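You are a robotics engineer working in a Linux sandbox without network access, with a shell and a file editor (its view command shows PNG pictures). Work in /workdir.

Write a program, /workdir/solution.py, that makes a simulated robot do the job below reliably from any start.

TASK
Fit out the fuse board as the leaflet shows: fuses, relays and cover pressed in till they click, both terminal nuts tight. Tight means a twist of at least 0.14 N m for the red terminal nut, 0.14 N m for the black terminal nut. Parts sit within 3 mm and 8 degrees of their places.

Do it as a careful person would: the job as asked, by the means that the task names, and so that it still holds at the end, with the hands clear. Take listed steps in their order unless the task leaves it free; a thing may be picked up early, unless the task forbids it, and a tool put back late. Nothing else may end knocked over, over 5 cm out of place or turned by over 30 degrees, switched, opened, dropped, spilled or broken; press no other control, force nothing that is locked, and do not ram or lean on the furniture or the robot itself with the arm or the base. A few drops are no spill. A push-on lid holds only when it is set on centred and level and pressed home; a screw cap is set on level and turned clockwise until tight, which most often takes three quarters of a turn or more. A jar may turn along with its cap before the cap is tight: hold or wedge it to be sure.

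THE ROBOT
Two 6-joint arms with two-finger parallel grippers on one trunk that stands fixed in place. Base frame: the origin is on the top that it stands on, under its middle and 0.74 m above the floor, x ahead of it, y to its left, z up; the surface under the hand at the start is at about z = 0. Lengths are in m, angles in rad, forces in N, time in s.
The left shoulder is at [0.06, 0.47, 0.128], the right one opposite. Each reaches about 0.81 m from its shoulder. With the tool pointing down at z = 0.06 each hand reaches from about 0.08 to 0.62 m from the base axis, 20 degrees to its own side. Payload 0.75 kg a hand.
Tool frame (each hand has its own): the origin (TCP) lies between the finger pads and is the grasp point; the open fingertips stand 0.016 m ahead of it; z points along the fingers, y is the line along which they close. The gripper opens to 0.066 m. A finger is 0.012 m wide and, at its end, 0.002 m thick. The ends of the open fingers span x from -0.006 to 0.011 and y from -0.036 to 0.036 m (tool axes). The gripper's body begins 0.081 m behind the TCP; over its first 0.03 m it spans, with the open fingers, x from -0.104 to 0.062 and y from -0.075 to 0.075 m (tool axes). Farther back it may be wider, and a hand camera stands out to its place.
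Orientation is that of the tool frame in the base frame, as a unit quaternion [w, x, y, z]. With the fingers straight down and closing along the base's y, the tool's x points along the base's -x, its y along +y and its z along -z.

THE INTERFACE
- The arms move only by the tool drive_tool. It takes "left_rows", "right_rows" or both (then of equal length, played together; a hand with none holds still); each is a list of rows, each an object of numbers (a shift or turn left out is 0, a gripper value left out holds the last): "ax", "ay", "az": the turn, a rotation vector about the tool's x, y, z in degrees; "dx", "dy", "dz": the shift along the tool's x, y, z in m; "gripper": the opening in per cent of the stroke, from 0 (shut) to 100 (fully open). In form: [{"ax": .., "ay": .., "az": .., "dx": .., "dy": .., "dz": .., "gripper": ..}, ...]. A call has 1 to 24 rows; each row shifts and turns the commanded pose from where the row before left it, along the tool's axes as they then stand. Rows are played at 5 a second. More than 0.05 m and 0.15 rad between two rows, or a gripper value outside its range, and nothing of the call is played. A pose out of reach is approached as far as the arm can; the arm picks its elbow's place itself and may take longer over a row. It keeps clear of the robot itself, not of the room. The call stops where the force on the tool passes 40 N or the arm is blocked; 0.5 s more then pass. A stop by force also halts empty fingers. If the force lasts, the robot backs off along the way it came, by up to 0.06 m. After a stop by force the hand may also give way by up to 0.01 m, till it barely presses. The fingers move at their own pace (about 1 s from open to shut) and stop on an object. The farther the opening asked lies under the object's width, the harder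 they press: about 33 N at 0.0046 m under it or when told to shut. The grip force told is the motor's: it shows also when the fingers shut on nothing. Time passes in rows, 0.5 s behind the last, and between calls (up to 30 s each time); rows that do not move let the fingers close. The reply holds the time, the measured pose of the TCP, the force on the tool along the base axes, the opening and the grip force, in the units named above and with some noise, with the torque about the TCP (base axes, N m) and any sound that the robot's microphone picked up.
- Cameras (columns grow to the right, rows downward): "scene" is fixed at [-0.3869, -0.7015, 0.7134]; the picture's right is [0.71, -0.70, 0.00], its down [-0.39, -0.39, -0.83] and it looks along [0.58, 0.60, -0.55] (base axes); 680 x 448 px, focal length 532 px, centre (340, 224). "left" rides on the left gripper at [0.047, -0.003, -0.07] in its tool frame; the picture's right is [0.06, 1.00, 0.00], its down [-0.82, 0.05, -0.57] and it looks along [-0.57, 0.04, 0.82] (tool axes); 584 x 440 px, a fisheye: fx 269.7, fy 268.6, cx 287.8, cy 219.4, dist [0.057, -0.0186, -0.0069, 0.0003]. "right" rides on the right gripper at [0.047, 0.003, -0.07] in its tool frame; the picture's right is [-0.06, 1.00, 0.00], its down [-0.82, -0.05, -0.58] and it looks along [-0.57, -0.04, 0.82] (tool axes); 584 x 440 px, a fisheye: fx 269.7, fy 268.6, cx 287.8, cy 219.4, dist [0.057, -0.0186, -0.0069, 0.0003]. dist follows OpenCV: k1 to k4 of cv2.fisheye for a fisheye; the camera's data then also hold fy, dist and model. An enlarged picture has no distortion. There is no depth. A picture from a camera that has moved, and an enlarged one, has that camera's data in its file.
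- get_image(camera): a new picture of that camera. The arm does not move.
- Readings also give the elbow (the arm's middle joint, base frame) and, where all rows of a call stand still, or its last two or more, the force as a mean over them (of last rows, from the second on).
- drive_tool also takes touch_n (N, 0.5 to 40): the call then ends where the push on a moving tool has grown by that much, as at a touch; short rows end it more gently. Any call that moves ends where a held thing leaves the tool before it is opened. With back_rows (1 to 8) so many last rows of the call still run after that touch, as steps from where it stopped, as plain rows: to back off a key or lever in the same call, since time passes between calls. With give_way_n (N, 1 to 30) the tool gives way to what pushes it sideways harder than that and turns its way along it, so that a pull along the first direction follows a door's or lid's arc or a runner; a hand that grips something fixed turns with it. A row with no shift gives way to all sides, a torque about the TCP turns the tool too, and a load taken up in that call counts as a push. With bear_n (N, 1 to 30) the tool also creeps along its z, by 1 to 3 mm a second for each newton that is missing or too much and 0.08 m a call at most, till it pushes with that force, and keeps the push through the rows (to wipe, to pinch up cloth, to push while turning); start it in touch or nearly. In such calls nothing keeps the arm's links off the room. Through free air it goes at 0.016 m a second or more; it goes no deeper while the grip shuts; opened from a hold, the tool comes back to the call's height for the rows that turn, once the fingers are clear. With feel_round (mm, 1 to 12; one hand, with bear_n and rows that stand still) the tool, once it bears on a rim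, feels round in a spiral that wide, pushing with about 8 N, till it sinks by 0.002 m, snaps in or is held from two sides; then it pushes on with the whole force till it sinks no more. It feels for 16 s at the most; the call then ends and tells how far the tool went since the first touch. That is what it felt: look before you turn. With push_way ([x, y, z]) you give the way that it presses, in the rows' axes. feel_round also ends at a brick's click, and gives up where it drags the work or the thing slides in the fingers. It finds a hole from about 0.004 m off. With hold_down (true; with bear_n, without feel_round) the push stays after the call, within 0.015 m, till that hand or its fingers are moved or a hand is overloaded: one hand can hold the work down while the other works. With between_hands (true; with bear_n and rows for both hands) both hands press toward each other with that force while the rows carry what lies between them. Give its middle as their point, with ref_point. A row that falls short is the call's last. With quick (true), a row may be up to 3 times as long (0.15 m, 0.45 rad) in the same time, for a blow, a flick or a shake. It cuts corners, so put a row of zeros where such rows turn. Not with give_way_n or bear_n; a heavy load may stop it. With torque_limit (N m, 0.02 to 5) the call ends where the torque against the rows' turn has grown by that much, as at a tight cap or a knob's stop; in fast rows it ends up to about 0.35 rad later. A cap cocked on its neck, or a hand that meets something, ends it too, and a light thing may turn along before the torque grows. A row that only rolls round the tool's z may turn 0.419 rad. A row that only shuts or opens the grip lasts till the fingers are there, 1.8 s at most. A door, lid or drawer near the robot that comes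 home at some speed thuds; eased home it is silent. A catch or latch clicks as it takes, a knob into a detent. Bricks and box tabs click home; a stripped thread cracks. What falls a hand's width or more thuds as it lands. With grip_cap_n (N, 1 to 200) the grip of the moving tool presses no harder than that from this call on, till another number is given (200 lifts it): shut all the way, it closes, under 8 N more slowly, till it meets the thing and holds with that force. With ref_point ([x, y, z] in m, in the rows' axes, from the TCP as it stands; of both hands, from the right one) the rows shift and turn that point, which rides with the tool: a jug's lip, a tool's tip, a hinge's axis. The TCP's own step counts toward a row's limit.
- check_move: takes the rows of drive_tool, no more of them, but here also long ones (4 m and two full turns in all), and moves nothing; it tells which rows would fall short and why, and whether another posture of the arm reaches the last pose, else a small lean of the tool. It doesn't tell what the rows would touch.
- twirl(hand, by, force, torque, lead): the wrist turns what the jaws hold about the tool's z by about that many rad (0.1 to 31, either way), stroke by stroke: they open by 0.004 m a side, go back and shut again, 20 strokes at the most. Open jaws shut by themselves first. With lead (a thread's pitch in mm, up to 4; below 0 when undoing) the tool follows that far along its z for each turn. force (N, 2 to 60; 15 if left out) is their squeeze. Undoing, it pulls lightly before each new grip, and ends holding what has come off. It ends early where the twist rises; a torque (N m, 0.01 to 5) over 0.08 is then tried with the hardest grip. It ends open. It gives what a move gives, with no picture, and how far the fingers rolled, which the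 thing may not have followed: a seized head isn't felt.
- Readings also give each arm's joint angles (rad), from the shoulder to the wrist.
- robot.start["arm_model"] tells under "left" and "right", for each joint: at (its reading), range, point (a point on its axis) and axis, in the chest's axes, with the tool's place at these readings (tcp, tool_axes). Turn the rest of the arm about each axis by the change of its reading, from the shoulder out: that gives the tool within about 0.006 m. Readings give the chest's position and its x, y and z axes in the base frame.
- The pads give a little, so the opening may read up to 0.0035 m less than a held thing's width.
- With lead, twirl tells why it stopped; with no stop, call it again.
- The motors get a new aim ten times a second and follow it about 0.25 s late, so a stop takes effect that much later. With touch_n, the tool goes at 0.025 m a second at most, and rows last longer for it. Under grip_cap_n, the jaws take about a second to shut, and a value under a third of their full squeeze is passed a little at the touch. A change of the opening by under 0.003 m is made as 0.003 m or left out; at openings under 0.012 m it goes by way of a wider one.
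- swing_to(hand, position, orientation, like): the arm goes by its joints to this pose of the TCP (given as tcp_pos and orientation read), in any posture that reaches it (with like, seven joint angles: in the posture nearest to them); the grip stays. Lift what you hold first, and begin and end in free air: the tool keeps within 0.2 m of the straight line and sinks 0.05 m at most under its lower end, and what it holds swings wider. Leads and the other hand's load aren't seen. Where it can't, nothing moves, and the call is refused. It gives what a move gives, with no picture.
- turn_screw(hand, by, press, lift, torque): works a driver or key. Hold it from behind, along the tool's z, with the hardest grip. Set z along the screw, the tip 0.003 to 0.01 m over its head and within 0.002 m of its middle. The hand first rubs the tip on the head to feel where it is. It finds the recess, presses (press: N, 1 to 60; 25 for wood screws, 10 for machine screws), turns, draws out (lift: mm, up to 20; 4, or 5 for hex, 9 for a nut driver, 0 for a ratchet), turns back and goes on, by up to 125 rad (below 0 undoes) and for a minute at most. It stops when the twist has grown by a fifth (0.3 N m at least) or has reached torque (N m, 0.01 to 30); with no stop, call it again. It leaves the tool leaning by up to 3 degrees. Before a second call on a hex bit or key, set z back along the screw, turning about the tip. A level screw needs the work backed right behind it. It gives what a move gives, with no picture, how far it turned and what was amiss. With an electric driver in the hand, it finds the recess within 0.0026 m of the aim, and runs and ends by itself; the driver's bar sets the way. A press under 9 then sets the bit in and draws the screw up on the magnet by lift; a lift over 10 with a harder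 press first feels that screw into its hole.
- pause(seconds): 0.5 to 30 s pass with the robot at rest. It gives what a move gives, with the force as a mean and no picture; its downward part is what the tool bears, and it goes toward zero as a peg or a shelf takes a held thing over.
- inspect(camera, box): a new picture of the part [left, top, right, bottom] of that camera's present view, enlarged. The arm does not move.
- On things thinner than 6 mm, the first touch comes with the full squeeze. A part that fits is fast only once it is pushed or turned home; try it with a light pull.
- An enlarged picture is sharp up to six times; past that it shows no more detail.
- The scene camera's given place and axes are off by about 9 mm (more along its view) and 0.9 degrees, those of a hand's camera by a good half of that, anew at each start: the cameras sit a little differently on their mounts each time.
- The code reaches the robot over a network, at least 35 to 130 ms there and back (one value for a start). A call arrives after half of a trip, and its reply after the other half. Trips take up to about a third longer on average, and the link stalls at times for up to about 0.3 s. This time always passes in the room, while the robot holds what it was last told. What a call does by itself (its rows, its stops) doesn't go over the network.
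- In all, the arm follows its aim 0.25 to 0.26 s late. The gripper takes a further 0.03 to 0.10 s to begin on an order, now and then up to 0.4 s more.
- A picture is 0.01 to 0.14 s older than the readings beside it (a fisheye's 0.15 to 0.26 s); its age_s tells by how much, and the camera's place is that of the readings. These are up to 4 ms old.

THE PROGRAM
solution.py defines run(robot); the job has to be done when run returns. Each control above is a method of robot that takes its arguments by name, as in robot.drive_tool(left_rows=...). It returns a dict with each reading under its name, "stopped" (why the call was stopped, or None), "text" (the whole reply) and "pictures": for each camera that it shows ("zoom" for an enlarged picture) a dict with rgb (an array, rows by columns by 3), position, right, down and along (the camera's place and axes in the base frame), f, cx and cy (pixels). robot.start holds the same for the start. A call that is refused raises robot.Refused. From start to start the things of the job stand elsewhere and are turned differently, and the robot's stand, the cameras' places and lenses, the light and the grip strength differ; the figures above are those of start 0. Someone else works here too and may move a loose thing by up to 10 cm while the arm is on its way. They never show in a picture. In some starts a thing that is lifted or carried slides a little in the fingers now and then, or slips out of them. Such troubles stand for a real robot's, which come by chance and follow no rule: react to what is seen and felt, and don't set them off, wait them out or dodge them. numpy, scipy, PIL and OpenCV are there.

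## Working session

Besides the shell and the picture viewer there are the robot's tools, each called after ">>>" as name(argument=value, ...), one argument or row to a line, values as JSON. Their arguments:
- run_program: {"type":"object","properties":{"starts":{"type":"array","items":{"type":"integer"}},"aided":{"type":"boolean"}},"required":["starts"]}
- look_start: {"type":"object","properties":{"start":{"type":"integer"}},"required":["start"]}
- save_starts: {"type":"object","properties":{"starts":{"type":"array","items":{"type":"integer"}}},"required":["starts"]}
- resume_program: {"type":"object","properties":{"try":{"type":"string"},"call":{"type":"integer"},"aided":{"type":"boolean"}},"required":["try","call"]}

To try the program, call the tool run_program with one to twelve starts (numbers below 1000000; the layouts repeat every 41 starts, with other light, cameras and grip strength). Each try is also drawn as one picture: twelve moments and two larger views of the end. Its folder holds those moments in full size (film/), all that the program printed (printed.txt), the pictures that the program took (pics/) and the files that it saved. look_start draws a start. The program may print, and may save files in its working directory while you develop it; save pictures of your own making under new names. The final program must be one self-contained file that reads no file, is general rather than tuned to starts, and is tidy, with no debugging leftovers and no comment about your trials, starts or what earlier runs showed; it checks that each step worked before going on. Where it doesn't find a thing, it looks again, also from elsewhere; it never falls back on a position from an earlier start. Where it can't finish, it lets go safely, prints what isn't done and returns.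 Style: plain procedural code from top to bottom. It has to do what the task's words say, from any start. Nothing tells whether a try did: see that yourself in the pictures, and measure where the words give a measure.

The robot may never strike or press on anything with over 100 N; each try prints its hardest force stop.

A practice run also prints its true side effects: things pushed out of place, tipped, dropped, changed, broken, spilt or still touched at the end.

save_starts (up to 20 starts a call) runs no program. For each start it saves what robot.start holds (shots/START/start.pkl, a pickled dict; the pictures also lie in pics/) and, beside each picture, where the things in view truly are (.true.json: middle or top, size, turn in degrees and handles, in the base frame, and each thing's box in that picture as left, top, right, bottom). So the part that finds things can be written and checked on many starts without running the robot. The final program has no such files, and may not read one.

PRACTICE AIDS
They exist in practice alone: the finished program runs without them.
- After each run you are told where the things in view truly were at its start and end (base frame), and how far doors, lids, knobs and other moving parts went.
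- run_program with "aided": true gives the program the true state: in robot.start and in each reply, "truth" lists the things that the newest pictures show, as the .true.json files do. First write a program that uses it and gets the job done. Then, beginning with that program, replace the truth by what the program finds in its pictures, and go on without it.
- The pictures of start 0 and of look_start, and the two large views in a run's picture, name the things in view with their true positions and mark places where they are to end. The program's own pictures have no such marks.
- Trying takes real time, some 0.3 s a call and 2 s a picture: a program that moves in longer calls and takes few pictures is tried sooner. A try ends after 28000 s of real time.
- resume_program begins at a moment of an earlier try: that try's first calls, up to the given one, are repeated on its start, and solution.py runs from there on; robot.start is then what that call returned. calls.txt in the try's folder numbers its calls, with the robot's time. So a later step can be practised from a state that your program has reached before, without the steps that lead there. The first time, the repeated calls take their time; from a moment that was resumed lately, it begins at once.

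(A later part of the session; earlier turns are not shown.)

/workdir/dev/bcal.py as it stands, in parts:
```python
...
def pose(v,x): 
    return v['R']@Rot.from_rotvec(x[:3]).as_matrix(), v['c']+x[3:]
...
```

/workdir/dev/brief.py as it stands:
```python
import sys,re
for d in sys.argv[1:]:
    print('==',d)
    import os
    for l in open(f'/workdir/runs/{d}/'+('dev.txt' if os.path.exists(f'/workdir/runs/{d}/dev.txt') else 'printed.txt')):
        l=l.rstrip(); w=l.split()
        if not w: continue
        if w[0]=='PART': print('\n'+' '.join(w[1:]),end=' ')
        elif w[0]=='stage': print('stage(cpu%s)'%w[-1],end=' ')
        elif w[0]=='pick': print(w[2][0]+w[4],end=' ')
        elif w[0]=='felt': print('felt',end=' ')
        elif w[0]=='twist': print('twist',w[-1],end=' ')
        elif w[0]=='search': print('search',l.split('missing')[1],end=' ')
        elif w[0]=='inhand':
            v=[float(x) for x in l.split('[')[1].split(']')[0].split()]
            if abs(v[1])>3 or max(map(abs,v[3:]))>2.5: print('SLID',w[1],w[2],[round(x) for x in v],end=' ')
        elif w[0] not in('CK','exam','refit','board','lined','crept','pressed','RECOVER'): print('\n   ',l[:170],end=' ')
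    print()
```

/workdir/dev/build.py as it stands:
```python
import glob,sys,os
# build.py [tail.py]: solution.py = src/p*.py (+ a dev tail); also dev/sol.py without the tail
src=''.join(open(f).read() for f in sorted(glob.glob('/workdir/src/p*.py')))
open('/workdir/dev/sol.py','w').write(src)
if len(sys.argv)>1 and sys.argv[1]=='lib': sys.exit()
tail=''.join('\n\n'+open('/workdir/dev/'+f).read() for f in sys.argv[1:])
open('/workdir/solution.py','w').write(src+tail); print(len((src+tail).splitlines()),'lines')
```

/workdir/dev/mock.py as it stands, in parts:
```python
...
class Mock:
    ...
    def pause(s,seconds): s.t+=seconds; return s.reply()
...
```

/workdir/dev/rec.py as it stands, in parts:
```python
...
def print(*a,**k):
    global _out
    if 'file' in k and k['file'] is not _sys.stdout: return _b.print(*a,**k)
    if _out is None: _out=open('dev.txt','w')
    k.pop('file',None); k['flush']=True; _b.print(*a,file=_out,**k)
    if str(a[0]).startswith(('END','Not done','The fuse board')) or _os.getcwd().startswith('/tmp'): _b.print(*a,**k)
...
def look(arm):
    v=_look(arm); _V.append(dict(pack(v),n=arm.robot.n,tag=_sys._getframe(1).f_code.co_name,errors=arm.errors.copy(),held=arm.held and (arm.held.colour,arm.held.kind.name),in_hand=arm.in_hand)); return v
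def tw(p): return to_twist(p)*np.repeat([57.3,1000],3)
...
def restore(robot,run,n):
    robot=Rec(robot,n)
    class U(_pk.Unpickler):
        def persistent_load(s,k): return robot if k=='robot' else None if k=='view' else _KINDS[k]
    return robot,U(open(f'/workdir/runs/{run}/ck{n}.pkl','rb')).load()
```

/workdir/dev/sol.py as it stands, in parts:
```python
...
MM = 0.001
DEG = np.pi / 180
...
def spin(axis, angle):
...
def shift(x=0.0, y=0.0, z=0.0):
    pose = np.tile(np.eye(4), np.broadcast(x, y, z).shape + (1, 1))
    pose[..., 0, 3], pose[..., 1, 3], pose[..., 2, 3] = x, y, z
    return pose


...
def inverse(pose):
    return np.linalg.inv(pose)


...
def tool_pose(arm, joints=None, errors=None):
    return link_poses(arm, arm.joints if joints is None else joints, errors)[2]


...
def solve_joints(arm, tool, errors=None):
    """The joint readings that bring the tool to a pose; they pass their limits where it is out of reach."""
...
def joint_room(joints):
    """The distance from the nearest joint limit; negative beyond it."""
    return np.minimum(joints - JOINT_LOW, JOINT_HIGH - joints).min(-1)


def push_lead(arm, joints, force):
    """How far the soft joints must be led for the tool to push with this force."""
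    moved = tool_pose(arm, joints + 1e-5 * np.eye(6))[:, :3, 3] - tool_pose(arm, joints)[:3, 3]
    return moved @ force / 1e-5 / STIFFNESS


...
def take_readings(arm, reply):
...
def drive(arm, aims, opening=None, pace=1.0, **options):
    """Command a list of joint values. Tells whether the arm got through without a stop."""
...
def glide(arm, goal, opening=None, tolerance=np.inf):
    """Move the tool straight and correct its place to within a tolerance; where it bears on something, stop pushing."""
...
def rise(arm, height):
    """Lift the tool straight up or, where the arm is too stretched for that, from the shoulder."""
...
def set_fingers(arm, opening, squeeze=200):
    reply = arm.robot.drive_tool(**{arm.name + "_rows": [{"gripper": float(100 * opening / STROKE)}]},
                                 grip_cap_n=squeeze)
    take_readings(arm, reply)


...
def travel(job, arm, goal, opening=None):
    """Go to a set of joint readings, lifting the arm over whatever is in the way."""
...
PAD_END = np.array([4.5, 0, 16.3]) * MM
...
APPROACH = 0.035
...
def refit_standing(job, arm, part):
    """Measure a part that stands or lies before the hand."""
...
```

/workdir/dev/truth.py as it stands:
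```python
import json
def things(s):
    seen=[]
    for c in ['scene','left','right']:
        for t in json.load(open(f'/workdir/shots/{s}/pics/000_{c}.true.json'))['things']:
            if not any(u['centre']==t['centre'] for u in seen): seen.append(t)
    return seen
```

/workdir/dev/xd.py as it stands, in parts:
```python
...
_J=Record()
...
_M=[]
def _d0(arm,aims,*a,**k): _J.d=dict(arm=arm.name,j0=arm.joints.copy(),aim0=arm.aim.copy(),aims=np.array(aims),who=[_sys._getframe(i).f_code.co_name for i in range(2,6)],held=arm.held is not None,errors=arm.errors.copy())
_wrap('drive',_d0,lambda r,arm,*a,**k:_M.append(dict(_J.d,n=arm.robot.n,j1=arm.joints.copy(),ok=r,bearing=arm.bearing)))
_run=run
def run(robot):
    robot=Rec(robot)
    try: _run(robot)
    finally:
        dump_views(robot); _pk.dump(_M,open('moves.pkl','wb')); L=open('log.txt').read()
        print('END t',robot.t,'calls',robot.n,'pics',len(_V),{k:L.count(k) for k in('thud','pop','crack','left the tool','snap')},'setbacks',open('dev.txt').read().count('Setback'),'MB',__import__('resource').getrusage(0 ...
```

View /workdir/view/a.png

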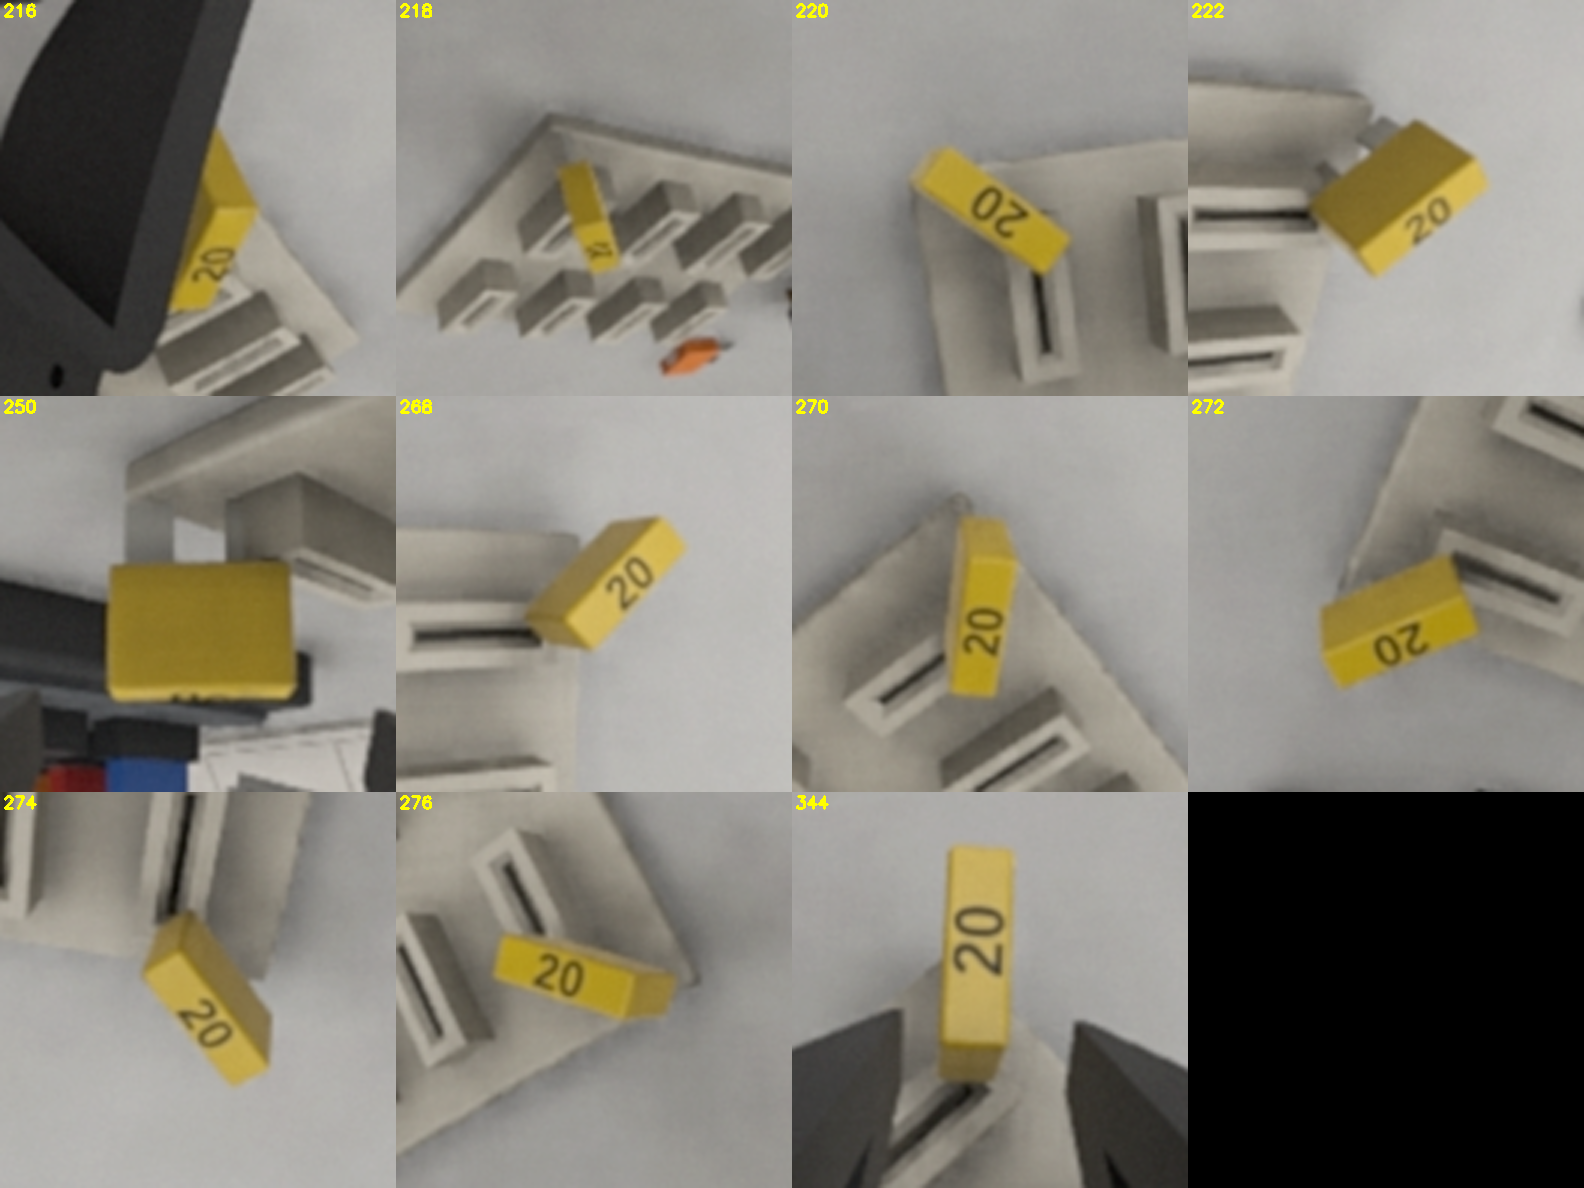

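```bash
cd /workdir/dev; python3 brief.py 029_start5 | cut -c1-200; grep -n -i -E "force on the tool|left the tool" ../runs/029_start5/log.txt | cut -c1-250 | head; grep -A14 -E "PART (4|6)" ../runs/029_start5/dev.txt | cut -c1-170; python3 -c "
import truth
for s in range(40):
  try:
    for t in truth.things(s):
      if 'fuse' in t['name'] and 'cover' not in t['name'] and t['centre'][2]>.012: print(s,t['name'],t['centre'],t['yaw'],t['tilt'],t['foot_top_z'])
  except Exception as e: print(s,e)"
```

```text
== 029_start5

    [   0.      0.      0.    266.68 -468.77    8.98] right [-46.59 173.88   0.    -0.    -0.    10.3 ] 5.466038942337036 
      True 132 [-0.1  -0.1   0.16  0.11  1.1   7.61] [-0.1 -1.4 -2.1] None [] 
      (0, np.float64(0.53), np.float64(-0.04)) 138 [ -0.73  -1.26 168.73  -1.45   1.13   6.81] [1.6 2.5 1.8] None [] 
      (1, np.float64(1.39), np.float64(0.06)) 163 [-0.4  -0.16 -8.28 -0.85  0.34 -1.28] [ 0.9  1.5 -1.5] None [] 
      (2, np.float64(2.25), np.float64(0.01)) 188 [-0.83 -0.42 -8.66 -0.77  0.38  0.11] [ 0.3  1.  -0.5] None [] 
      (3, np.float64(3.11), np.float64(-0.03)) 213 [-0.79 -0.6  -9.42 -0.91  0.38 -1.61] [1.5 3.4 1.2] None [] 
      (4, np.float64(3.97), np.float64(0.06)) 237 [-0.51  0.12 -8.65 -0.82  0.55 -1.58] [1.9 2.5 0.6] None [] 
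      (5, np.float64(4.82), np.float64(-0.01)) 261 [-0.51  0.03 -8.62 -0.7   0.64 -2.56] [2.9 3.7 0. ] None [] 
      (6, np.float64(5.68), np.float64(0.01)) 286 [-0.39  0.33 -9.5  -0.75  0.58 -1.27] [1.  1.9 2.9] None [] 
      (7, np.float64(6.54), np.float64(0.15)) 312 [-0.6  -0.04 -8.76 -1.04  0.63 -0.88] [-1.  -1.4  0.6] None [] 
      (8, np.float64(6.58), np.float64(-0.22)) 327 [ -0.54  -0.63 -71.41  -1.44   1.19   0.9 ] [0.5 1.8 0.3] stopped in row 3 (right hand): the torque grew by the amount aske 
        0.02 -0.0016 [np.float64(-0.08), np.float64(-0.08), np.float64(-0.05)] 0.0237 [] 
        0.04 0.0004 [np.float64(0.03), np.float64(0.06), np.float64(0.03)] 0.0237 [] 
        0.06 0.0128 [np.float64(0.17), np.float64(0.12), np.float64(0.09)] 0.0237 [] 
        0.08 0.039 [np.float64(0.16), np.float64(0.14), np.float64(0.11)] 0.0235 [] 
        0.1 0.0717 [np.float64(0.15), np.float64(0.0), np.float64(-0.06)] 0.0232 [] 
        0.12 0.0823 [np.float64(0.08), np.float64(0.05), np.float64(-0.04)] 0.0232 [] 
        0.14 0.0964 [np.float64(0.15), np.float64(0.14), np.float64(0.08)] 0.0232 [] 
        0.16 0.1148 [np.float64(0.23), np.float64(0.16), np.float64(0.15)] 0.0232 [] 
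        0.18 0.1375 [np.float64(0.23), np.float64(0.19), np.float64(0.2)] 0.0232 [] 
        0.2 0.1457 [np.float64(0.2), np.float64(0.22), np.float64(0.22)] 0.0232 [] 
        0.25 0.1966 [np.float64(0.28), np.float64(0.2), np.float64(0.18)] 0.023 [] 
        0.3 0.2453 [np.float64(0.26), np.float64(0.22), np.float64(0.22)] 0.023 [] 
        0.35 0.2928 [np.float64(0.27), np.float64(0.22), np.float64(0.24)] 0.023 [] 
        0.4 0.3437 [np.float64(0.34), np.float64(0.26), np.float64(0.31)] 0.0232 [] 
    [   0.      0.      0.    107.04 -131.21    9.77] right [-46.59 173.88   0.    -0.    -0.    10.3 ] 4.445554256439209 
      True 406 [ 0.11 -0.18 -0.05  0.72  0.09  6.98] [ 0.8  1.  -1.3] None [] 
      (0, np.float64(0.3), np.float64(-0.02)) 410 [   0.19   -0.24 -107.31    0.88    0.01    6.08] [ 0.4 -0.9  1. ] None [] 
      (1, np.float64(1.15), np.float64(0.02)) 434 [-0.19  0.1  82.55  0.82  0.36 -0.72] [ 2.6  2.3 -1.3] None [] 
      (2, np.float64(2.01), np.float64(0.07)) 459 [-0.13  0.37 81.54  1.13  0.4  -0.45] [ 3.2  3.6 -0.2] None [] 
      (3, np.float64(2.87), np.float64(0.07)) 482 [-0.29  0.1  81.15  0.95  0.24  0.24] [1.4 2.3 0.7] None [] 
      (4, np.float64(3.73), np.float64(0.04)) 506 [-0.2   0.25 81.07  1.07  0.57 -0.64] [0.9 1.4 0.6] None [] 
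      (5, np.float64(4.59), np.float64(0.05)) 530 [-0.2   0.21 81.83  1.08  0.23 -1.37] [3.6 3.5 0.6] None [] 
      (6, np.float64(5.45), np.float64(0.06)) 555 [-0.02  0.3  82.28  0.7   0.32 -1.25] [-2.  -0.4  0.4] None [] 
      (7, np.float64(6.28), np.float64(-0.22)) 578 [-0.14  0.26 91.52  0.78  0.9  -1.56] [0.4 0.9 0.3] stopped in row 14 (right hand): the torque grew by the amount asked; th 
        0.02 -0.0076 [np.float64(-0.04), np.float64(0.03), np.float64(0.0)] 0.0232 [] 
        0.04 -0.0049 [np.float64(0.1), np.float64(0.16), np.float64(0.13)] 0.0232 [] 
        0.06 0.0057 [np.float64(0.23), np.float64(0.19), np.float64(0.19)] 0.0232 [] 
        0.08 0.0277 [np.float64(0.22), np.float64(0.25), np.float64(0.2)] 0.0232 [] 
        0.1 0.044 [np.float64(0.23), np.float64(0.2), np.float64(0.23)] 0.0232 [] 
        0.12 0.0652 [np.float64(0.25), np.float64(0.27), np.float64(0.24)] 0.0232 [] 
        0.14 0.0873 [np.float64(0.26), np.float64(0.27), np.float64(0.2)] 0.0232 [] 
        0.16 0.1092 [np.float64(0.32), np.float64(0.27), np.float64(0.19)] 0.0232 [] 
        0.18 0.1241 [np.float64(0.28), np.float64(0.24), np.float64(0.2)] 0.0235 [] 
        0.2 0.1443 [np.float64(0.32), np.float64(0.22), np.float64(0.19)] 0.0235 [] 
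        0.25 0.1947 [np.float64(0.3), np.float64(0.18), np.float64(0.21)] 0.0235 [] 
        0.3 0.2506 [np.float64(0.24), np.float64(0.25), np.float64(0.2)] 0.0235 [] 
        0.35 0.291 [np.float64(0.26), np.float64(0.26), np.float64(0.25)] 0.0235 [] 
        0.4 0.3245 [np.float64(0.44), np.float64(0.38), np.float64(0.34)] 0.0235 [] 
5 yellow fuse [0.248, 0.166, 0.026] 135.0 0 [0.009, 0.043]
6 green fuse [0.208, 0.1, 0.013] 87.0 90 [0.008, 0.017]
9 orange fuse [0.349, 0.106, 0.013] 94.0 90 [0.008, 0.017]
14 green fuse [0.374, 0.284, 0.021] 90.0 51 [0.004, 0.037]
23 green fuse [0.248, 0.308, 0.02] 180.0 86 [0.007, 0.033]
29 red fuse [0.242, 0.263, 0.02] 60.0 71 [0.004, 0.035]
29 yellow fuse [0.158, 0.285, 0.015] -89.0 90 [0.0, 0.029]
32 red fuse [0.328, 0.136, 0.017] 52.0 180 [0.0, 0.034]
36 red fuse [0.269, 0.251, 0.025] -140.0 3 [0.008, 0.042]
37 green fuse [0.382, 0.313, 0.02] -90.0 49 [0.005, 0.034]grep: ../runs/029_start5/dev.txt: No such file or directory
```

```bash
cd /workdir/dev; cat > xe.py <<'E'
def run(robot):
    robot,job=restore(robot,'042_start87',214); _J.job=job; arm=job.arms[0]
    for a in job.arms: take_readings(a,robot.start); a.aim=a.joints
    t0=tool_pose(arm); way=np.array([-.707,-.707,0])
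    def show(k): _b.print(k,(tool_pose(arm)-t0)[:3,3]*1000,arm.width,arm.stopped,open('log.txt').readlines()[-1].split('} ')[1][:90])
    for k in range(1,9):
        ok=drive(arm,[solve_joints(arm,shift(*way*.004*k)@t0)]*2); show(k)
        if not ok: break
    try: rise(arm,.04)
    except Setback as e: _b.print(e)
    show('rise'); look(arm)
E
python3 build.py rec.py xd.py xe.py
```

```text
2020 lines
```

>>> resume_program(
  try="042_start87",
  call=256,
)

```text
start 87: the program ran to its end; ended at 461 s after 10 calls; force stops 1, the hardest at 40 N; side effects: fb fuse4 is still touched; picture: runs/043_start87/film.png
truly, at the start (base frame, m): blue fuse middle [0.199, -0.017, 0.005], turned -10.0 degrees; red fuse middle [0.165, 0.304, 0.005], turned -118.0 degrees; orange fuse middle [0.437, 0.095, 0.005], turned 63.0 degrees; green fuse middle [0.035, 0.169, 0.005], turned 22.0 degrees; yellow fuse middle [0.248, 0.166, 0.026], turned 135.0 degrees; green fuse middle [0.108, 0.211, 0.005], turned -21.0 degrees; yellow fuse middle [0.128, 0.095, 0.005], turned 116.0 degrees; orange fuse middle [0.394, 0.35, 0.005], turned 102.0 degrees; black relay middle [0.316, 0.358, 0.018], turned 25.0 degrees; cream relay middle [0.203, 0.362, 0.018], turned 37.0 degrees; red terminal nut middle [0.108, -0.132, 0.008], turned 87.0 degrees; black terminal nut middle [0.272, -0.466, 0.008], turned 67.0 degrees; fuse cover middle [0.416, -0.342, 0.033], turned 97.0 degrees; leaflet middle [0.616, -0.103, 0.133], turned -90.0 degrees
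truly, at the end (base frame, m): blue fuse middle [0.334, 0.056, 0.043], turned -90.0 degrees; red fuse middle [0.334, 0.023, 0.043], turned -91.0 degrees; orange fuse middle [0.334, -0.01, 0.043], turned -90.0 degrees; green fuse middle [0.334, -0.043, 0.043], turned 90.0 degrees; yellow fuse middle [0.247, 0.165, 0.025], turned 136.0 degrees; green fuse middle [0.108, 0.211, 0.005], turned -21.0 degrees; yellow fuse middle [0.117, 0.034, 0.005], turned -64.0 degrees; orange fuse middle [0.394, 0.35, 0.005], turned 102.0 degrees; red terminal nut middle [0.108, -0.132, 0.008], turned 87.0 degrees; black terminal nut middle [0.272, -0.466, 0.008], turned 67.0 degrees; fuse cover middle [0.416, -0.342, 0.033], turned 97.0 degrees
1 [-0.11 -0.08  0.1 ] 0.0279 None [0.2457, 0.1656, 0.0511] [6.9, -4.4, -1.9] [-0.25, -0.04, -0.27] 0.0279 []

2 [-0.29 -0.24  0.09] 0.0279 None [0.2456, 0.1655, 0.0511] [6.2, -0.4, -1.2] [-0.1, 0.04, -0.32] 0.0279 []

3 [-0.62 -0.46 -0.05] 0.0279 None [0.2453, 0.1653, 0.051] [5.2, 5.9, 1.7] [0.29, 0.16, -0.36] 0.0279 []

4 [-0.75 -0.65 -0.06] 0.0279 None [0.2453, 0.1652, 0.051] [7.0, 7.9, 1.2] [0.11, -0.08, -0.49] 0.0279 []

5 [-1.07 -1.07 -0.29] 0.0279 None [0.245, 0.1648, 0.0508] [3.5, 15.2, 7.2] [0.42, 0.06, -0.41] 0.0279 []

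6 [-1.32 -1.49 -0.41] 0.0279 None [0.2449, 0.1645, 0.0507] [4.6, 16.7, 6.2] [0.35, -0.15, -0.41] 0.0279 []

7 [-1.44 -1.7  -0.52] 0.0279 None [0.2448, 0.1643, 0.0506] [2.8, 21.1, 8.9] [0.4, -0.12, -0.44] 0.0279 []

8 [-1.44 -1.89 -0.45] 0.0279 None [0.2449, 0.1642, 0.0507] [2.2, 25.7, 12.0] [0.42, -0.06, -0.39] 0.0279 []

the left arm was stopped: stopped in row 3 (left hand): the force on the tool passed its limit at 40 N (the readings are from after the stop); the commanded pose is now the measured one
rise [-3.48 -0.92  3.92] 0.0279 stopped in row 3 (left hand): the force on the tool passed its limit at 40 N (the readings are from after the stop); the commanded pose is now the measured one [0.2435, 0.1658, 0.0549] [-10.9, 14.9, 15.7] [0.11, 0.21, 0.03] 0.0279 ['stopped in row 3
```

```bash
cd /workdir/dev; cat > xe.py <<'E'
def run(robot):
    robot,job=restore(robot,'042_start87',214); _J.job=job; arm=job.arms[0]
    for a in job.arms: take_readings(a,robot.start); a.aim=a.joints
    t0=tool_pose(arm); F=shift(*(t0@shift(z=.014))[:3,3])@spin(Z,135*DEG)
    def show(k): _b.print(k,tw(inverse(F)@tool_pose(arm)@inverse(t0)@F),str(arm.stopped)[:50],open('log.txt').readlines()[-1].split('} ')[1][25:80].strip())
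    for k in (5,10,15,20,25,30,35,40,45,50):
        ok=drive(arm,[solve_joints(arm,shift(z=.008)@F@spin(Z,SIGN*k*DEG)@inverse(F)@t0)]*2); show(k)
        if not ok: break
    try: rise(arm,.04)
    except Setback as e: _b.print(e)
    show('rise'); look(arm)
SIGN=1
E
python3 build.py rec.py xd.py xe.py
```

```text
2021 lines
```

>>> resume_program(
  try="042_start87",
  call=256,
)

```text
start 87: the program ran to its end; ended at 458 s after 5 calls; force stops 0; side effects: none; picture: runs/044_start87/film.png
truly, at the start (base frame, m): blue fuse middle [0.199, -0.017, 0.005], turned -10.0 degrees; red fuse middle [0.165, 0.304, 0.005], turned -118.0 degrees; orange fuse middle [0.437, 0.095, 0.005], turned 63.0 degrees; green fuse middle [0.035, 0.169, 0.005], turned 22.0 degrees; yellow fuse middle [0.248, 0.166, 0.026], turned 135.0 degrees; green fuse middle [0.108, 0.211, 0.005], turned -21.0 degrees; yellow fuse middle [0.128, 0.095, 0.005], turned 116.0 degrees; orange fuse middle [0.394, 0.35, 0.005], turned 102.0 degrees; black relay middle [0.316, 0.358, 0.018], turned 25.0 degrees; cream relay middle [0.203, 0.362, 0.018], turned 37.0 degrees; red terminal nut middle [0.108, -0.132, 0.008], turned 87.0 degrees; black terminal nut middle [0.272, -0.466, 0.008], turned 67.0 degrees; fuse cover middle [0.416, -0.342, 0.033], turned 97.0 degrees; leaflet middle [0.616, -0.103, 0.133], turned -90.0 degrees
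truly, at the end (base frame, m): blue fuse middle [0.334, 0.056, 0.043], turned -90.0 degrees; red fuse middle [0.334, 0.023, 0.043], turned -91.0 degrees; orange fuse middle [0.334, -0.01, 0.043], turned -90.0 degrees; green fuse middle [0.334, -0.043, 0.043], turned 90.0 degrees; yellow fuse middle [0.248, 0.167, 0.027], turned 135.0 degrees; green fuse middle [0.108, 0.211, 0.005], turned -21.0 degrees; yellow fuse middle [0.117, 0.034, 0.005], turned -64.0 degrees; orange fuse middle [0.394, 0.35, 0.005], turned 102.0 degrees; black relay middle [0.316, 0.358, 0.018], turned 25.0 degrees; red terminal nut middle [0.108, -0.132, 0.008], turned 87.0 degrees; black terminal nut middle [0.272, -0.466, 0.008], turned 67.0 degrees; fuse cover middle [0.416, -0.342, 0.033], turned 97.0 degrees
5 [-0.96 -1.19  3.91  1.35 -0.45  0.57] None [9.1, -11.6, -11.4] [-0.05, 0.33, -0.37] 0.0282 []
10 [-0.79 -1.08  8.83  3.32 -0.59  2.65] None 3.8, -1.3, -7.6] [0.02, 0.32, -0.41] 0.0282 []
15 [-0.12 -0.81 12.2   7.95 12.1   4.39] stopped in row 2 (left hand): the held thing left  [-2.9, 2.0, 0.7] [-0.02, -0.19, 0.05] 0.0 ['stopped in
rise [-0.3  -0.93 12.42  9.71 11.8  41.38] None -0.1, 0.6, -1.8] [-0.03, 0.13, -0.01] 0.0 []
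```

```bash
cd /workdir/dev; sed -i 's/^SIGN=1/SIGN=-1/' xe.py; python3 build.py rec.py xd.py xe.py
```

```text
2021 lines
```

>>> resume_program(
  try="042_start87",
  call=256,
)

```text
start 87: the program ran to its end; ended at 459 s after 6 calls; force stops 0; side effects: none; picture: runs/045_start87/film.png
truly, at the start (base frame, m): blue fuse middle [0.199, -0.017, 0.005], turned -10.0 degrees; red fuse middle [0.165, 0.304, 0.005], turned -118.0 degrees; orange fuse middle [0.437, 0.095, 0.005], turned 63.0 degrees; green fuse middle [0.035, 0.169, 0.005], turned 22.0 degrees; yellow fuse middle [0.248, 0.166, 0.026], turned 135.0 degrees; green fuse middle [0.108, 0.211, 0.005], turned -21.0 degrees; yellow fuse middle [0.128, 0.095, 0.005], turned 116.0 degrees; orange fuse middle [0.394, 0.35, 0.005], turned 102.0 degrees; black relay middle [0.316, 0.358, 0.018], turned 25.0 degrees; cream relay middle [0.203, 0.362, 0.018], turned 37.0 degrees; red terminal nut middle [0.108, -0.132, 0.008], turned 87.0 degrees; black terminal nut middle [0.272, -0.466, 0.008], turned 67.0 degrees; fuse cover middle [0.416, -0.342, 0.033], turned 97.0 degrees; leaflet middle [0.616, -0.103, 0.133], turned -90.0 degrees
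truly, at the end (base frame, m): blue fuse middle [0.334, 0.056, 0.043], turned -90.0 degrees; red fuse middle [0.334, 0.023, 0.043], turned -91.0 degrees; orange fuse middle [0.334, -0.01, 0.043], turned -90.0 degrees; green fuse middle [0.334, -0.043, 0.043], turned 90.0 degrees; yellow fuse middle [0.248, 0.166, 0.026], turned 135.0 degrees; green fuse middle [0.108, 0.211, 0.005], turned -21.0 degrees; yellow fuse middle [0.117, 0.034, 0.005], turned -64.0 degrees; orange fuse middle [0.394, 0.35, 0.005], turned 102.0 degrees; cream relay middle [0.203, 0.362, 0.018], turned 37.0 degrees; red terminal nut middle [0.108, -0.132, 0.008], turned 87.0 degrees; black terminal nut middle [0.272, -0.466, 0.008], turned 67.0 degrees; fuse cover middle [0.416, -0.342, 0.033], turned 97.0 degrees
5 [ 1.23 -1.19 -3.82  0.29 -0.19  0.05] None .1, -15.9, -14.9] [-0.38, -0.06, 0.6] 0.0279 []
10 [ 1.69 -1.19 -8.45  1.42  0.06  0.59] None [0.2, -8.5, -8.6] [-0.21, 0.03, 0.69] 0.0279 []
15 [  1.23  -1.15 -12.13   2.17  -0.19   0.53] None 2.8, -8.7, -11.4] [-0.24, 0.07, 0.5] 0.0282 []
20 [ -9.27  -1.77 -11.81   4.79 -16.87  -0.17] stopped in row 4 (left hand): the held thing left  -1.9, 6.2, 4.8] [0.0, 0.02, 0.11] 0.0 ['stopped in row
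rise [ -9.72  -2.45 -13.19   7.86 -13.54  34.64] None [1.2, -0.8, -2.3] [-0.02, -0.03, -0.02] 0.0 []
```

```bash
cd /workdir/dev; cat > xe.py <<'E'
def run(robot):
    robot,job=restore(robot,'042_start87',214); _J.job=job; arm=job.arms[0]
    for a in job.arms: take_readings(a,robot.start); a.aim=a.joints
    part=job.parts[4]; part.pose=shift(.249,.165,.032)@spin(Z,135*DEG)
    grips=[spin(Z,a*DEG)@spin(Y,np.pi) for a in (90,270)]
    grips=[shift(0,0,-.008)@g@shift(*-PAD_END) for g in grips]
    g=max(grips,key=lambda g:joint_room(solve_joints(arm,part.pose@g)))
    travel(job,arm,solve_joints(arm,part.pose@g@shift(z=-APPROACH)),.021)
    part.pose=refit_standing(job,arm,part); _b.print(part.pose*[1,1,1,1000])
    for back in (.015,.006,0): glide(arm,part.pose@g@shift(z=-back),tolerance=MM)
    set_fingers(arm,0); _b.print(robot.n,arm.width,tw(inverse(part.pose)@tool_pose(arm))); _pk.dump(part.pose,open('pose.pkl','wb'))
E
python3 build.py rec.py xd.py xe.py
```

```text
2020 lines
```

>>> resume_program(
  try="042_start87",
  call=222,
)

```text
start 87: the program ran to its end; ended at 449 s after 10 calls; force stops 0; side effects: fb fuse4 is still touched; picture: runs/046_start87/film.png
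truly, at the start (base frame, m): blue fuse middle [0.199, -0.017, 0.005], turned -10.0 degrees; red fuse middle [0.165, 0.304, 0.005], turned -118.0 degrees; orange fuse middle [0.437, 0.095, 0.005], turned 63.0 degrees; green fuse middle [0.035, 0.169, 0.005], turned 22.0 degrees; yellow fuse middle [0.248, 0.166, 0.026], turned 135.0 degrees; green fuse middle [0.108, 0.211, 0.005], turned -21.0 degrees; yellow fuse middle [0.128, 0.095, 0.005], turned 116.0 degrees; orange fuse middle [0.394, 0.35, 0.005], turned 102.0 degrees; black relay middle [0.316, 0.358, 0.018], turned 25.0 degrees; cream relay middle [0.203, 0.362, 0.018], turned 37.0 degrees; red terminal nut middle [0.108, -0.132, 0.008], turned 87.0 degrees; black terminal nut middle [0.272, -0.466, 0.008], turned 67.0 degrees; fuse cover middle [0.416, -0.342, 0.033], turned 97.0 degrees; leaflet middle [0.616, -0.103, 0.133], turned -90.0 degrees
truly, at the end (base frame, m): blue fuse middle [0.334, 0.056, 0.043], turned -90.0 degrees; red fuse middle [0.334, 0.023, 0.043], turned -91.0 degrees; orange fuse middle [0.334, -0.01, 0.043], turned -90.0 degrees; green fuse middle [0.334, -0.043, 0.043], turned 90.0 degrees; yellow fuse middle [0.248, 0.166, 0.026], turned 135.0 degrees; green fuse middle [0.108, 0.211, 0.005], turned -21.0 degrees; yellow fuse middle [0.117, 0.034, 0.005], turned -64.0 degrees; orange fuse middle [0.394, 0.35, 0.005], turned 102.0 degrees; black relay middle [0.316, 0.358, 0.018], turned 25.0 degrees; cream relay middle [0.203, 0.362, 0.018], turned 37.0 degrees; red terminal nut middle [0.108, -0.132, 0.008], turned 87.0 degrees; black terminal nut middle [0.272, -0.466, 0.008], turned 67.0 degrees; fuse cover middle [0.416, -0.342, 0.033], turned 97.0 degrees
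[[  -0.7    -0.71    0.    250.15]
 [   0.71   -0.7    -0.    164.53]
 [   0.     -0.      1.     31.95]
 [   0.      0.      0.   1000.  ]]
224 0.0078 [-127.04  127.33    0.04   -0.54    4.82    7.94]
```

```bash
tail -3 /workdir/runs/046_start87/calls.txt | cut -c1-200
```

```text
230 446.3 s drive_tool
231 447.5 s drive_tool
232 448.5 s drive_tool
```

```bash
cd /workdir/dev; cat > xe.py <<'E'
def grab(robot):
    robot,job=restore(robot,'042_start87',214); _J.job=job; arm=job.arms[0]
    for a in job.arms: take_readings(a,robot.start); a.aim=a.joints
    part=job.parts[4]; part.pose=shift(.25015,.16453,.032)@spin(Z,135*DEG)
    grips=[spin(Z,a*DEG)@spin(Y,np.pi) for a in (90,270)]
    grips=[shift(0,0,-.008)@g@shift(*-PAD_END) for g in grips]
    g=max(grips,key=lambda g:joint_room(solve_joints(arm,part.pose@g)))
    travel(job,arm,solve_joints(arm,part.pose@g@shift(z=-APPROACH)),.021)
    for back in (.015,0): glide(arm,part.pose@g@shift(z=-back),tolerance=MM)
    set_fingers(arm,0); return job,arm,part.pose
def run(robot):
    job,arm,F=grab(robot); t0=tool_pose(arm)
    def show(k): _b.print(k,tw(inverse(F)@tool_pose(arm)@inverse(t0)@F),str(arm.stopped)[:50],open('log.txt').readlines()[-1].split('} ')[1][25:80].strip())
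    for k in (8,16,24,32,40,0,-8,-16,-24,-32,-40,0):
        ok=drive(arm,[solve_joints(arm,shift(z=.008)@F@spin(Z,k*DEG)@inverse(F)@t0)]*2); show(k)
        if not ok: break
    try: rise(arm,.04)
    except Setback as e: _b.print(e)
    show('rise')
E
python3 build.py rec.py xd.py xe.py
```

```text
2028 lines
```

>>> resume_program(
  try="042_start87",
  call=222,
)

```text
start 87: the program ran to its end; ended at 461 s after 20 calls; force stops 1, the hardest at 45 N; side effects: fb fuse4 is still touched; picture: runs/047_start87/film.png
truly, at the start (base frame, m): blue fuse middle [0.199, -0.017, 0.005], turned -10.0 degrees; red fuse middle [0.165, 0.304, 0.005], turned -118.0 degrees; orange fuse middle [0.437, 0.095, 0.005], turned 63.0 degrees; green fuse middle [0.035, 0.169, 0.005], turned 22.0 degrees; yellow fuse middle [0.248, 0.166, 0.026], turned 135.0 degrees; green fuse middle [0.108, 0.211, 0.005], turned -21.0 degrees; yellow fuse middle [0.128, 0.095, 0.005], turned 116.0 degrees; orange fuse middle [0.394, 0.35, 0.005], turned 102.0 degrees; black relay middle [0.316, 0.358, 0.018], turned 25.0 degrees; cream relay middle [0.203, 0.362, 0.018], turned 37.0 degrees; red terminal nut middle [0.108, -0.132, 0.008], turned 87.0 degrees; black terminal nut middle [0.272, -0.466, 0.008], turned 67.0 degrees; fuse cover middle [0.416, -0.342, 0.033], turned 97.0 degrees; leaflet middle [0.616, -0.103, 0.133], turned -90.0 degrees
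truly, at the end (base frame, m): blue fuse middle [0.334, 0.056, 0.043], turned -90.0 degrees; red fuse middle [0.334, 0.023, 0.043], turned -91.0 degrees; orange fuse middle [0.334, -0.01, 0.043], turned -90.0 degrees; green fuse middle [0.334, -0.043, 0.043], turned 90.0 degrees; yellow fuse middle [0.249, 0.167, 0.028], turned 135.0 degrees; green fuse middle [0.108, 0.211, 0.005], turned -21.0 degrees; yellow fuse middle [0.117, 0.034, 0.005], turned -64.0 degrees; orange fuse middle [0.394, 0.35, 0.005], turned 102.0 degrees; black relay middle [0.316, 0.358, 0.018], turned 25.0 degrees; cream relay middle [0.203, 0.362, 0.018], turned 37.0 degrees; red terminal nut middle [0.108, -0.132, 0.008], turned 87.0 degrees; black terminal nut middle [0.272, -0.466, 0.008], turned 67.0 degrees; fuse cover middle [0.416, -0.342, 0.033], turned 97.0 degrees
8 [-0.35  0.11  3.59  0.01 -0.03  0.29] None [2.5, -2.4, -17.9] [-0.27, -0.05, -0.71] 0.0082 []
16 [-0.36  0.02 11.13  0.31 -0.08  0.89] None [2.4, -0.6, -17.2] [-0.37, 0.07, -0.74] 0.0099 []
24 [-0.34  0.05 17.64  0.35  0.06  1.39] None [1.4, -0.2, -13.9] [-0.34, 0.01, -0.89] 0.0116 []
32 [-0.28  0.17 24.22  0.35  0.26  1.9 ] None [0.4, 0.2, -12.5] [-0.36, -0.02, -1.13] 0.0133 []
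40 [-0.37  0.24 30.48  0.48  0.79  2.19] None 1.5, 0.7, -13.9] [-0.41, -0.09, -1.41] 0.0153 []
0 [-0.22 -0.29  0.23  0.06  1.12  2.16] None 3.4, -6.5, -1.5] [0.18, 0.08, 0.03] 0.0078 []
-8 [-0.14 -0.15 -4.3   0.19  0.94  2.17] None 3.9, -8.5, -4.5] [0.15, 0.11, 0.59] 0.0082 []
-16 [  0.12  -0.32 -11.11  -0.01   0.4    2.06] None [1.6, -5.9, -4.2] [0.09, -0.04, 0.68] 0.0095 []
-24 [  0.35  -0.24 -17.94  -0.46  -0.3    2.47] None [3.0, -9.2, -5.8] [0.1, 0.22, 0.87] 0.0112 []
-32 [  0.2   -0.26 -24.24  -0.28  -1.03   2.26] None [3.2, -6.1, -5.2] [0.07, 0.23, 1.11] 0.0129 []
-40 [  0.61  -0.41 -29.9   -0.36  -1.4    2.44] None [2.9, -8.9, -5.3] [0.23, 0.22, 1.4] 0.0146 []
0 [ 0.09  0.22 -0.73  0.13  0.68  3.02] None [2.8, -4.4, -9.1] [-0.1, 0.15, -0.06] 0.0078 []
the left arm was stopped: stopped in row 3 (left hand): the force on the tool passed its limit at 45 N (the readings are from after the stop); the commanded pose is now the measured one
rise [ 0.11 -0.03 -0.64  0.08 -0.21  5.4 ] stopped in row 3 (left hand): the force on the too [0.8, -0.4, 8.2] [0.4, 0.08, 0.04] 0.0078 ['stopped in
```

```bash
cd /workdir/dev; python3 - <<'E'
s=open('xe.py').read()
s=s[:s.index('    for k in (8,16')]+'''    P=F@shift(0,-.009,-.016)
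    for k in (10,20,30,40,50,25,0,-15,-30,0,25,50,25,0):
        goal=shift(z=.008)@P@spin(X,k*DEG)@inverse(P)@t0; goal[:3,3]+=np.sign(k)*-F[:3,1]*min(abs(k),20)*.001
        ok=drive(arm,[solve_joints(arm,goal)]*2); show(k)
        if not ok: break
        if k in(50,-30): look(arm)
    try: rise(arm,.04)
    except Setback as e: _b.print(e)
    show('rise'); look(arm)
'''
open('xe.py','w').write(s)
E
python3 build.py rec.py xd.py xe.py
```

```text
2031 lines
```

>>> resume_program(
  try="042_start87",
  call=222,
)

```text
start 87: the program ran to its end; ended at 468 s after 26 calls; force stops 1, the hardest at 45 N; side effects: fb fuse4 is still touched; picture: runs/048_start87/film.png
truly, at the start (base frame, m): blue fuse middle [0.199, -0.017, 0.005], turned -10.0 degrees; red fuse middle [0.165, 0.304, 0.005], turned -118.0 degrees; orange fuse middle [0.437, 0.095, 0.005], turned 63.0 degrees; green fuse middle [0.035, 0.169, 0.005], turned 22.0 degrees; yellow fuse middle [0.248, 0.166, 0.026], turned 135.0 degrees; green fuse middle [0.108, 0.211, 0.005], turned -21.0 degrees; yellow fuse middle [0.128, 0.095, 0.005], turned 116.0 degrees; orange fuse middle [0.394, 0.35, 0.005], turned 102.0 degrees; black relay middle [0.316, 0.358, 0.018], turned 25.0 degrees; cream relay middle [0.203, 0.362, 0.018], turned 37.0 degrees; red terminal nut middle [0.108, -0.132, 0.008], turned 87.0 degrees; black terminal nut middle [0.272, -0.466, 0.008], turned 67.0 degrees; fuse cover middle [0.416, -0.342, 0.033], turned 97.0 degrees; leaflet middle [0.616, -0.103, 0.133], turned -90.0 degrees
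truly, at the end (base frame, m): blue fuse middle [0.334, 0.056, 0.043], turned -90.0 degrees; red fuse middle [0.334, 0.023, 0.043], turned -91.0 degrees; orange fuse middle [0.334, -0.01, 0.043], turned -90.0 degrees; green fuse middle [0.334, -0.043, 0.043], turned 90.0 degrees; yellow fuse middle [0.251, 0.169, 0.031], turned 136.0 degrees; green fuse middle [0.108, 0.211, 0.005], turned -21.0 degrees; yellow fuse middle [0.117, 0.034, 0.005], turned -64.0 degrees; orange fuse middle [0.394, 0.35, 0.005], turned 102.0 degrees; black relay middle [0.316, 0.358, 0.018], turned 25.0 degrees; cream relay middle [0.203, 0.362, 0.018], turned 37.0 degrees; red terminal nut middle [0.108, -0.132, 0.008], turned 87.0 degrees; black terminal nut middle [0.272, -0.466, 0.008], turned 67.0 degrees; fuse cover middle [0.416, -0.342, 0.033], turned 97.0 degrees; leaflet middle [0.616, -0.103, 0.133], turned -90.0 degrees
10 [10.1  -0.69 -0.88 -0.18 -1.33  0.48] None [6.1, -16.9, -11.1] [0.01, 0.23, -0.05] 0.0078 []
20 [20.34 -0.08 -1.61 -0.01 -3.49  1.81] None [-0.5, -20.4, -27.1] [-0.22, -0.02, 0.1] 0.0078 []
30 [30.23 -0.46 -1.96 -0.19 -5.95  3.83] None [-3.1, -18.3, -23.8] [-0.17, -0.03, 0.19] 0.0078 []
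40 [40.18 -0.45 -1.69 -0.39 -8.42  5.12] None -4.4, -19.5, -21.9] [-0.12, -0.07, 0.14] 0.0078 []
50 [ 50.07  -0.39  -1.99  -0.55 -10.79   5.79] None -6.5, -19.6, -16.5] [0.08, -0.03, 0.03] 0.0078 []
25 [ 26.57  -0.32  -1.05  -0.59 -10.99   7.09] None [3.8, -15.0, -6.1] [-0.13, 0.56, -0.08] 0.0078 []
0 [-0.27  0.27  0.58  0.01 -8.09  7.63] None [-0.1, 6.4, -2.6] [-0.07, -0.02, -0.01] 0.0078 []
-15 [-16.22  -0.33   1.32   0.29  -4.27   7.28] None [0.2, 17.2, 5.4] [0.08, -0.13, -0.13] 0.0078 []
-30 [-31.93  -1.39   1.85   0.29  -0.62   6.01] None [-0.9, 23.1, 10.5] [0.13, -0.23, -0.22] 0.0082 []
0 [-0.57 -0.25 -0.04  0.31 -1.59  4.25] None 4.1, -5.9, -1.0] [0.31, 0.11, -0.08] 0.0078 []
25 [25.34  0.21 -1.38 -0.12 -6.4   5.85] None [0.0, -19.9, -21.9] [-0.22, 0.01, 0.13] 0.0078 []
50 [ 50.17  -0.54  -1.96  -0.9  -12.51   6.2 ] None [-4.6, -17.9, -14.2] [0.03, 0.1, 0.03] 0.0078 []
25 [ 26.53  -0.43  -1.06  -0.52 -12.31   7.68] None [4.2, -13.9, -5.8] [-0.03, 0.54, -0.12] 0.0078 []
0 [-0.32  0.42  0.69 -0.02 -8.95  7.74] None [1.6, 5.3, 0.7] [0.17, 0.13, -0.05] 0.0078 []
the left arm was stopped: stopped in row 3 (left hand): the force on the tool passed its limit at 45 N (the readings are from after the stop); the commanded pose is now the measured one
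rise [-0.6   0.04  0.19 -0.1  -9.05 10.69] stopped in row 3 (left hand): the force on the too [0.8, -2.1, 8.3] [0.28, 0.19, 0.04] 0.0078 ['stopped in
```

```bash
cd /workdir/dev; ls ../runs/048_start87/pics; python3 - <<'E'
import cv2,glob,numpy as np
F=sorted(glob.glob('/workdir/runs/048_start87/pics/*left.png'))[-4:]
cv2.imwrite('/workdir/view/a.png',np.hstack([cv2.resize(cv2.imread(f)[60:300,170:410],None,fx=1.7,fy=1.7) for f in F]))
E
```

```text
258_left.json
258_left.png
271_left.json
271_left.png
277_left.json
277_left.png
281_left.json
281_left.png
285_left.json
285_left.png
```

View /workdir/view/a.png

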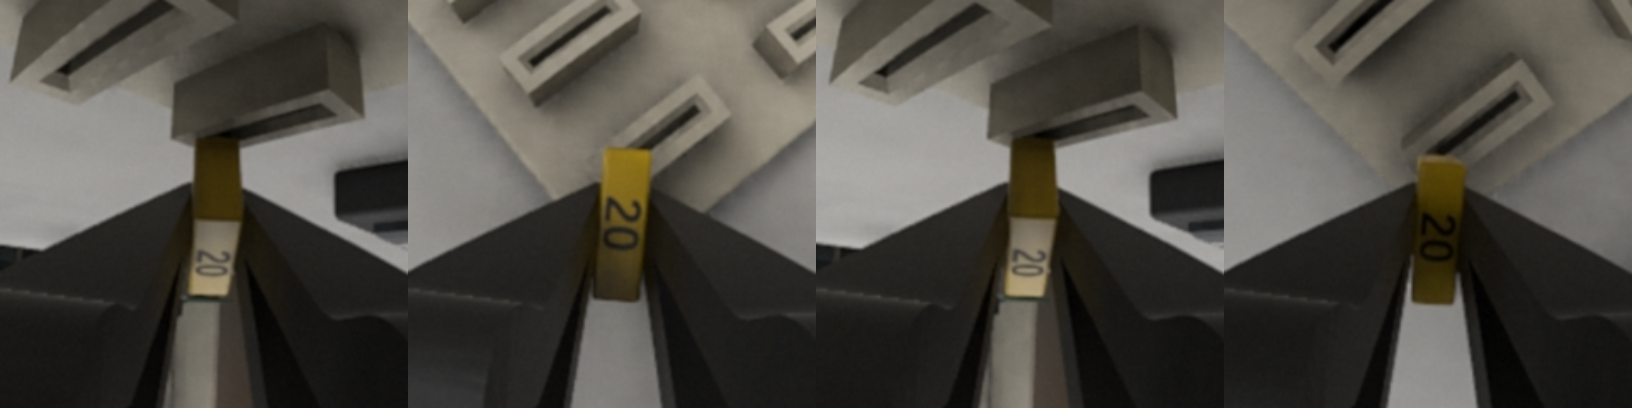

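```bash
cd /workdir/dev; python3 - <<'E'
s=open('xe.py').read()
s=s.replace('shift(0,0,-.008)@g','shift(0,-.006,-.006)@g')
s=s[:s.index('    P=F@')]+'''    j0=arm.joints.copy()
    for f in (15,22,28):
        ok=drive(arm,[j0+push_lead(arm,j0,np.array([0,0,f]))]*2); show(f)
        for _ in range(2): take_readings(arm,robot.pause(seconds=10)); _b.print('   ',tw(inverse(F)@tool_pose(arm)@inverse(t0)@F),arm.bearing)
    j0=arm.joints.copy(); t1=tool_pose(arm); drive(arm,[j0]*2); show('rest')
    P=F@shift(0,-.009,-.016)
    for k in (10,20,30,0,-10,-20,-30,0):
        goal=shift(z=.004)@P@spin(Y,k*DEG)@inverse(P)@t1; goal[:3,3]+=F[:3,0]*k*.0007
        ok=drive(arm,[solve_joints(arm,goal)]*2); show(k)
        if not ok: break
'''
open('xe.py','w').write(s)
E
python3 build.py rec.py xd.py xe.py
```

```text
2032 lines
```

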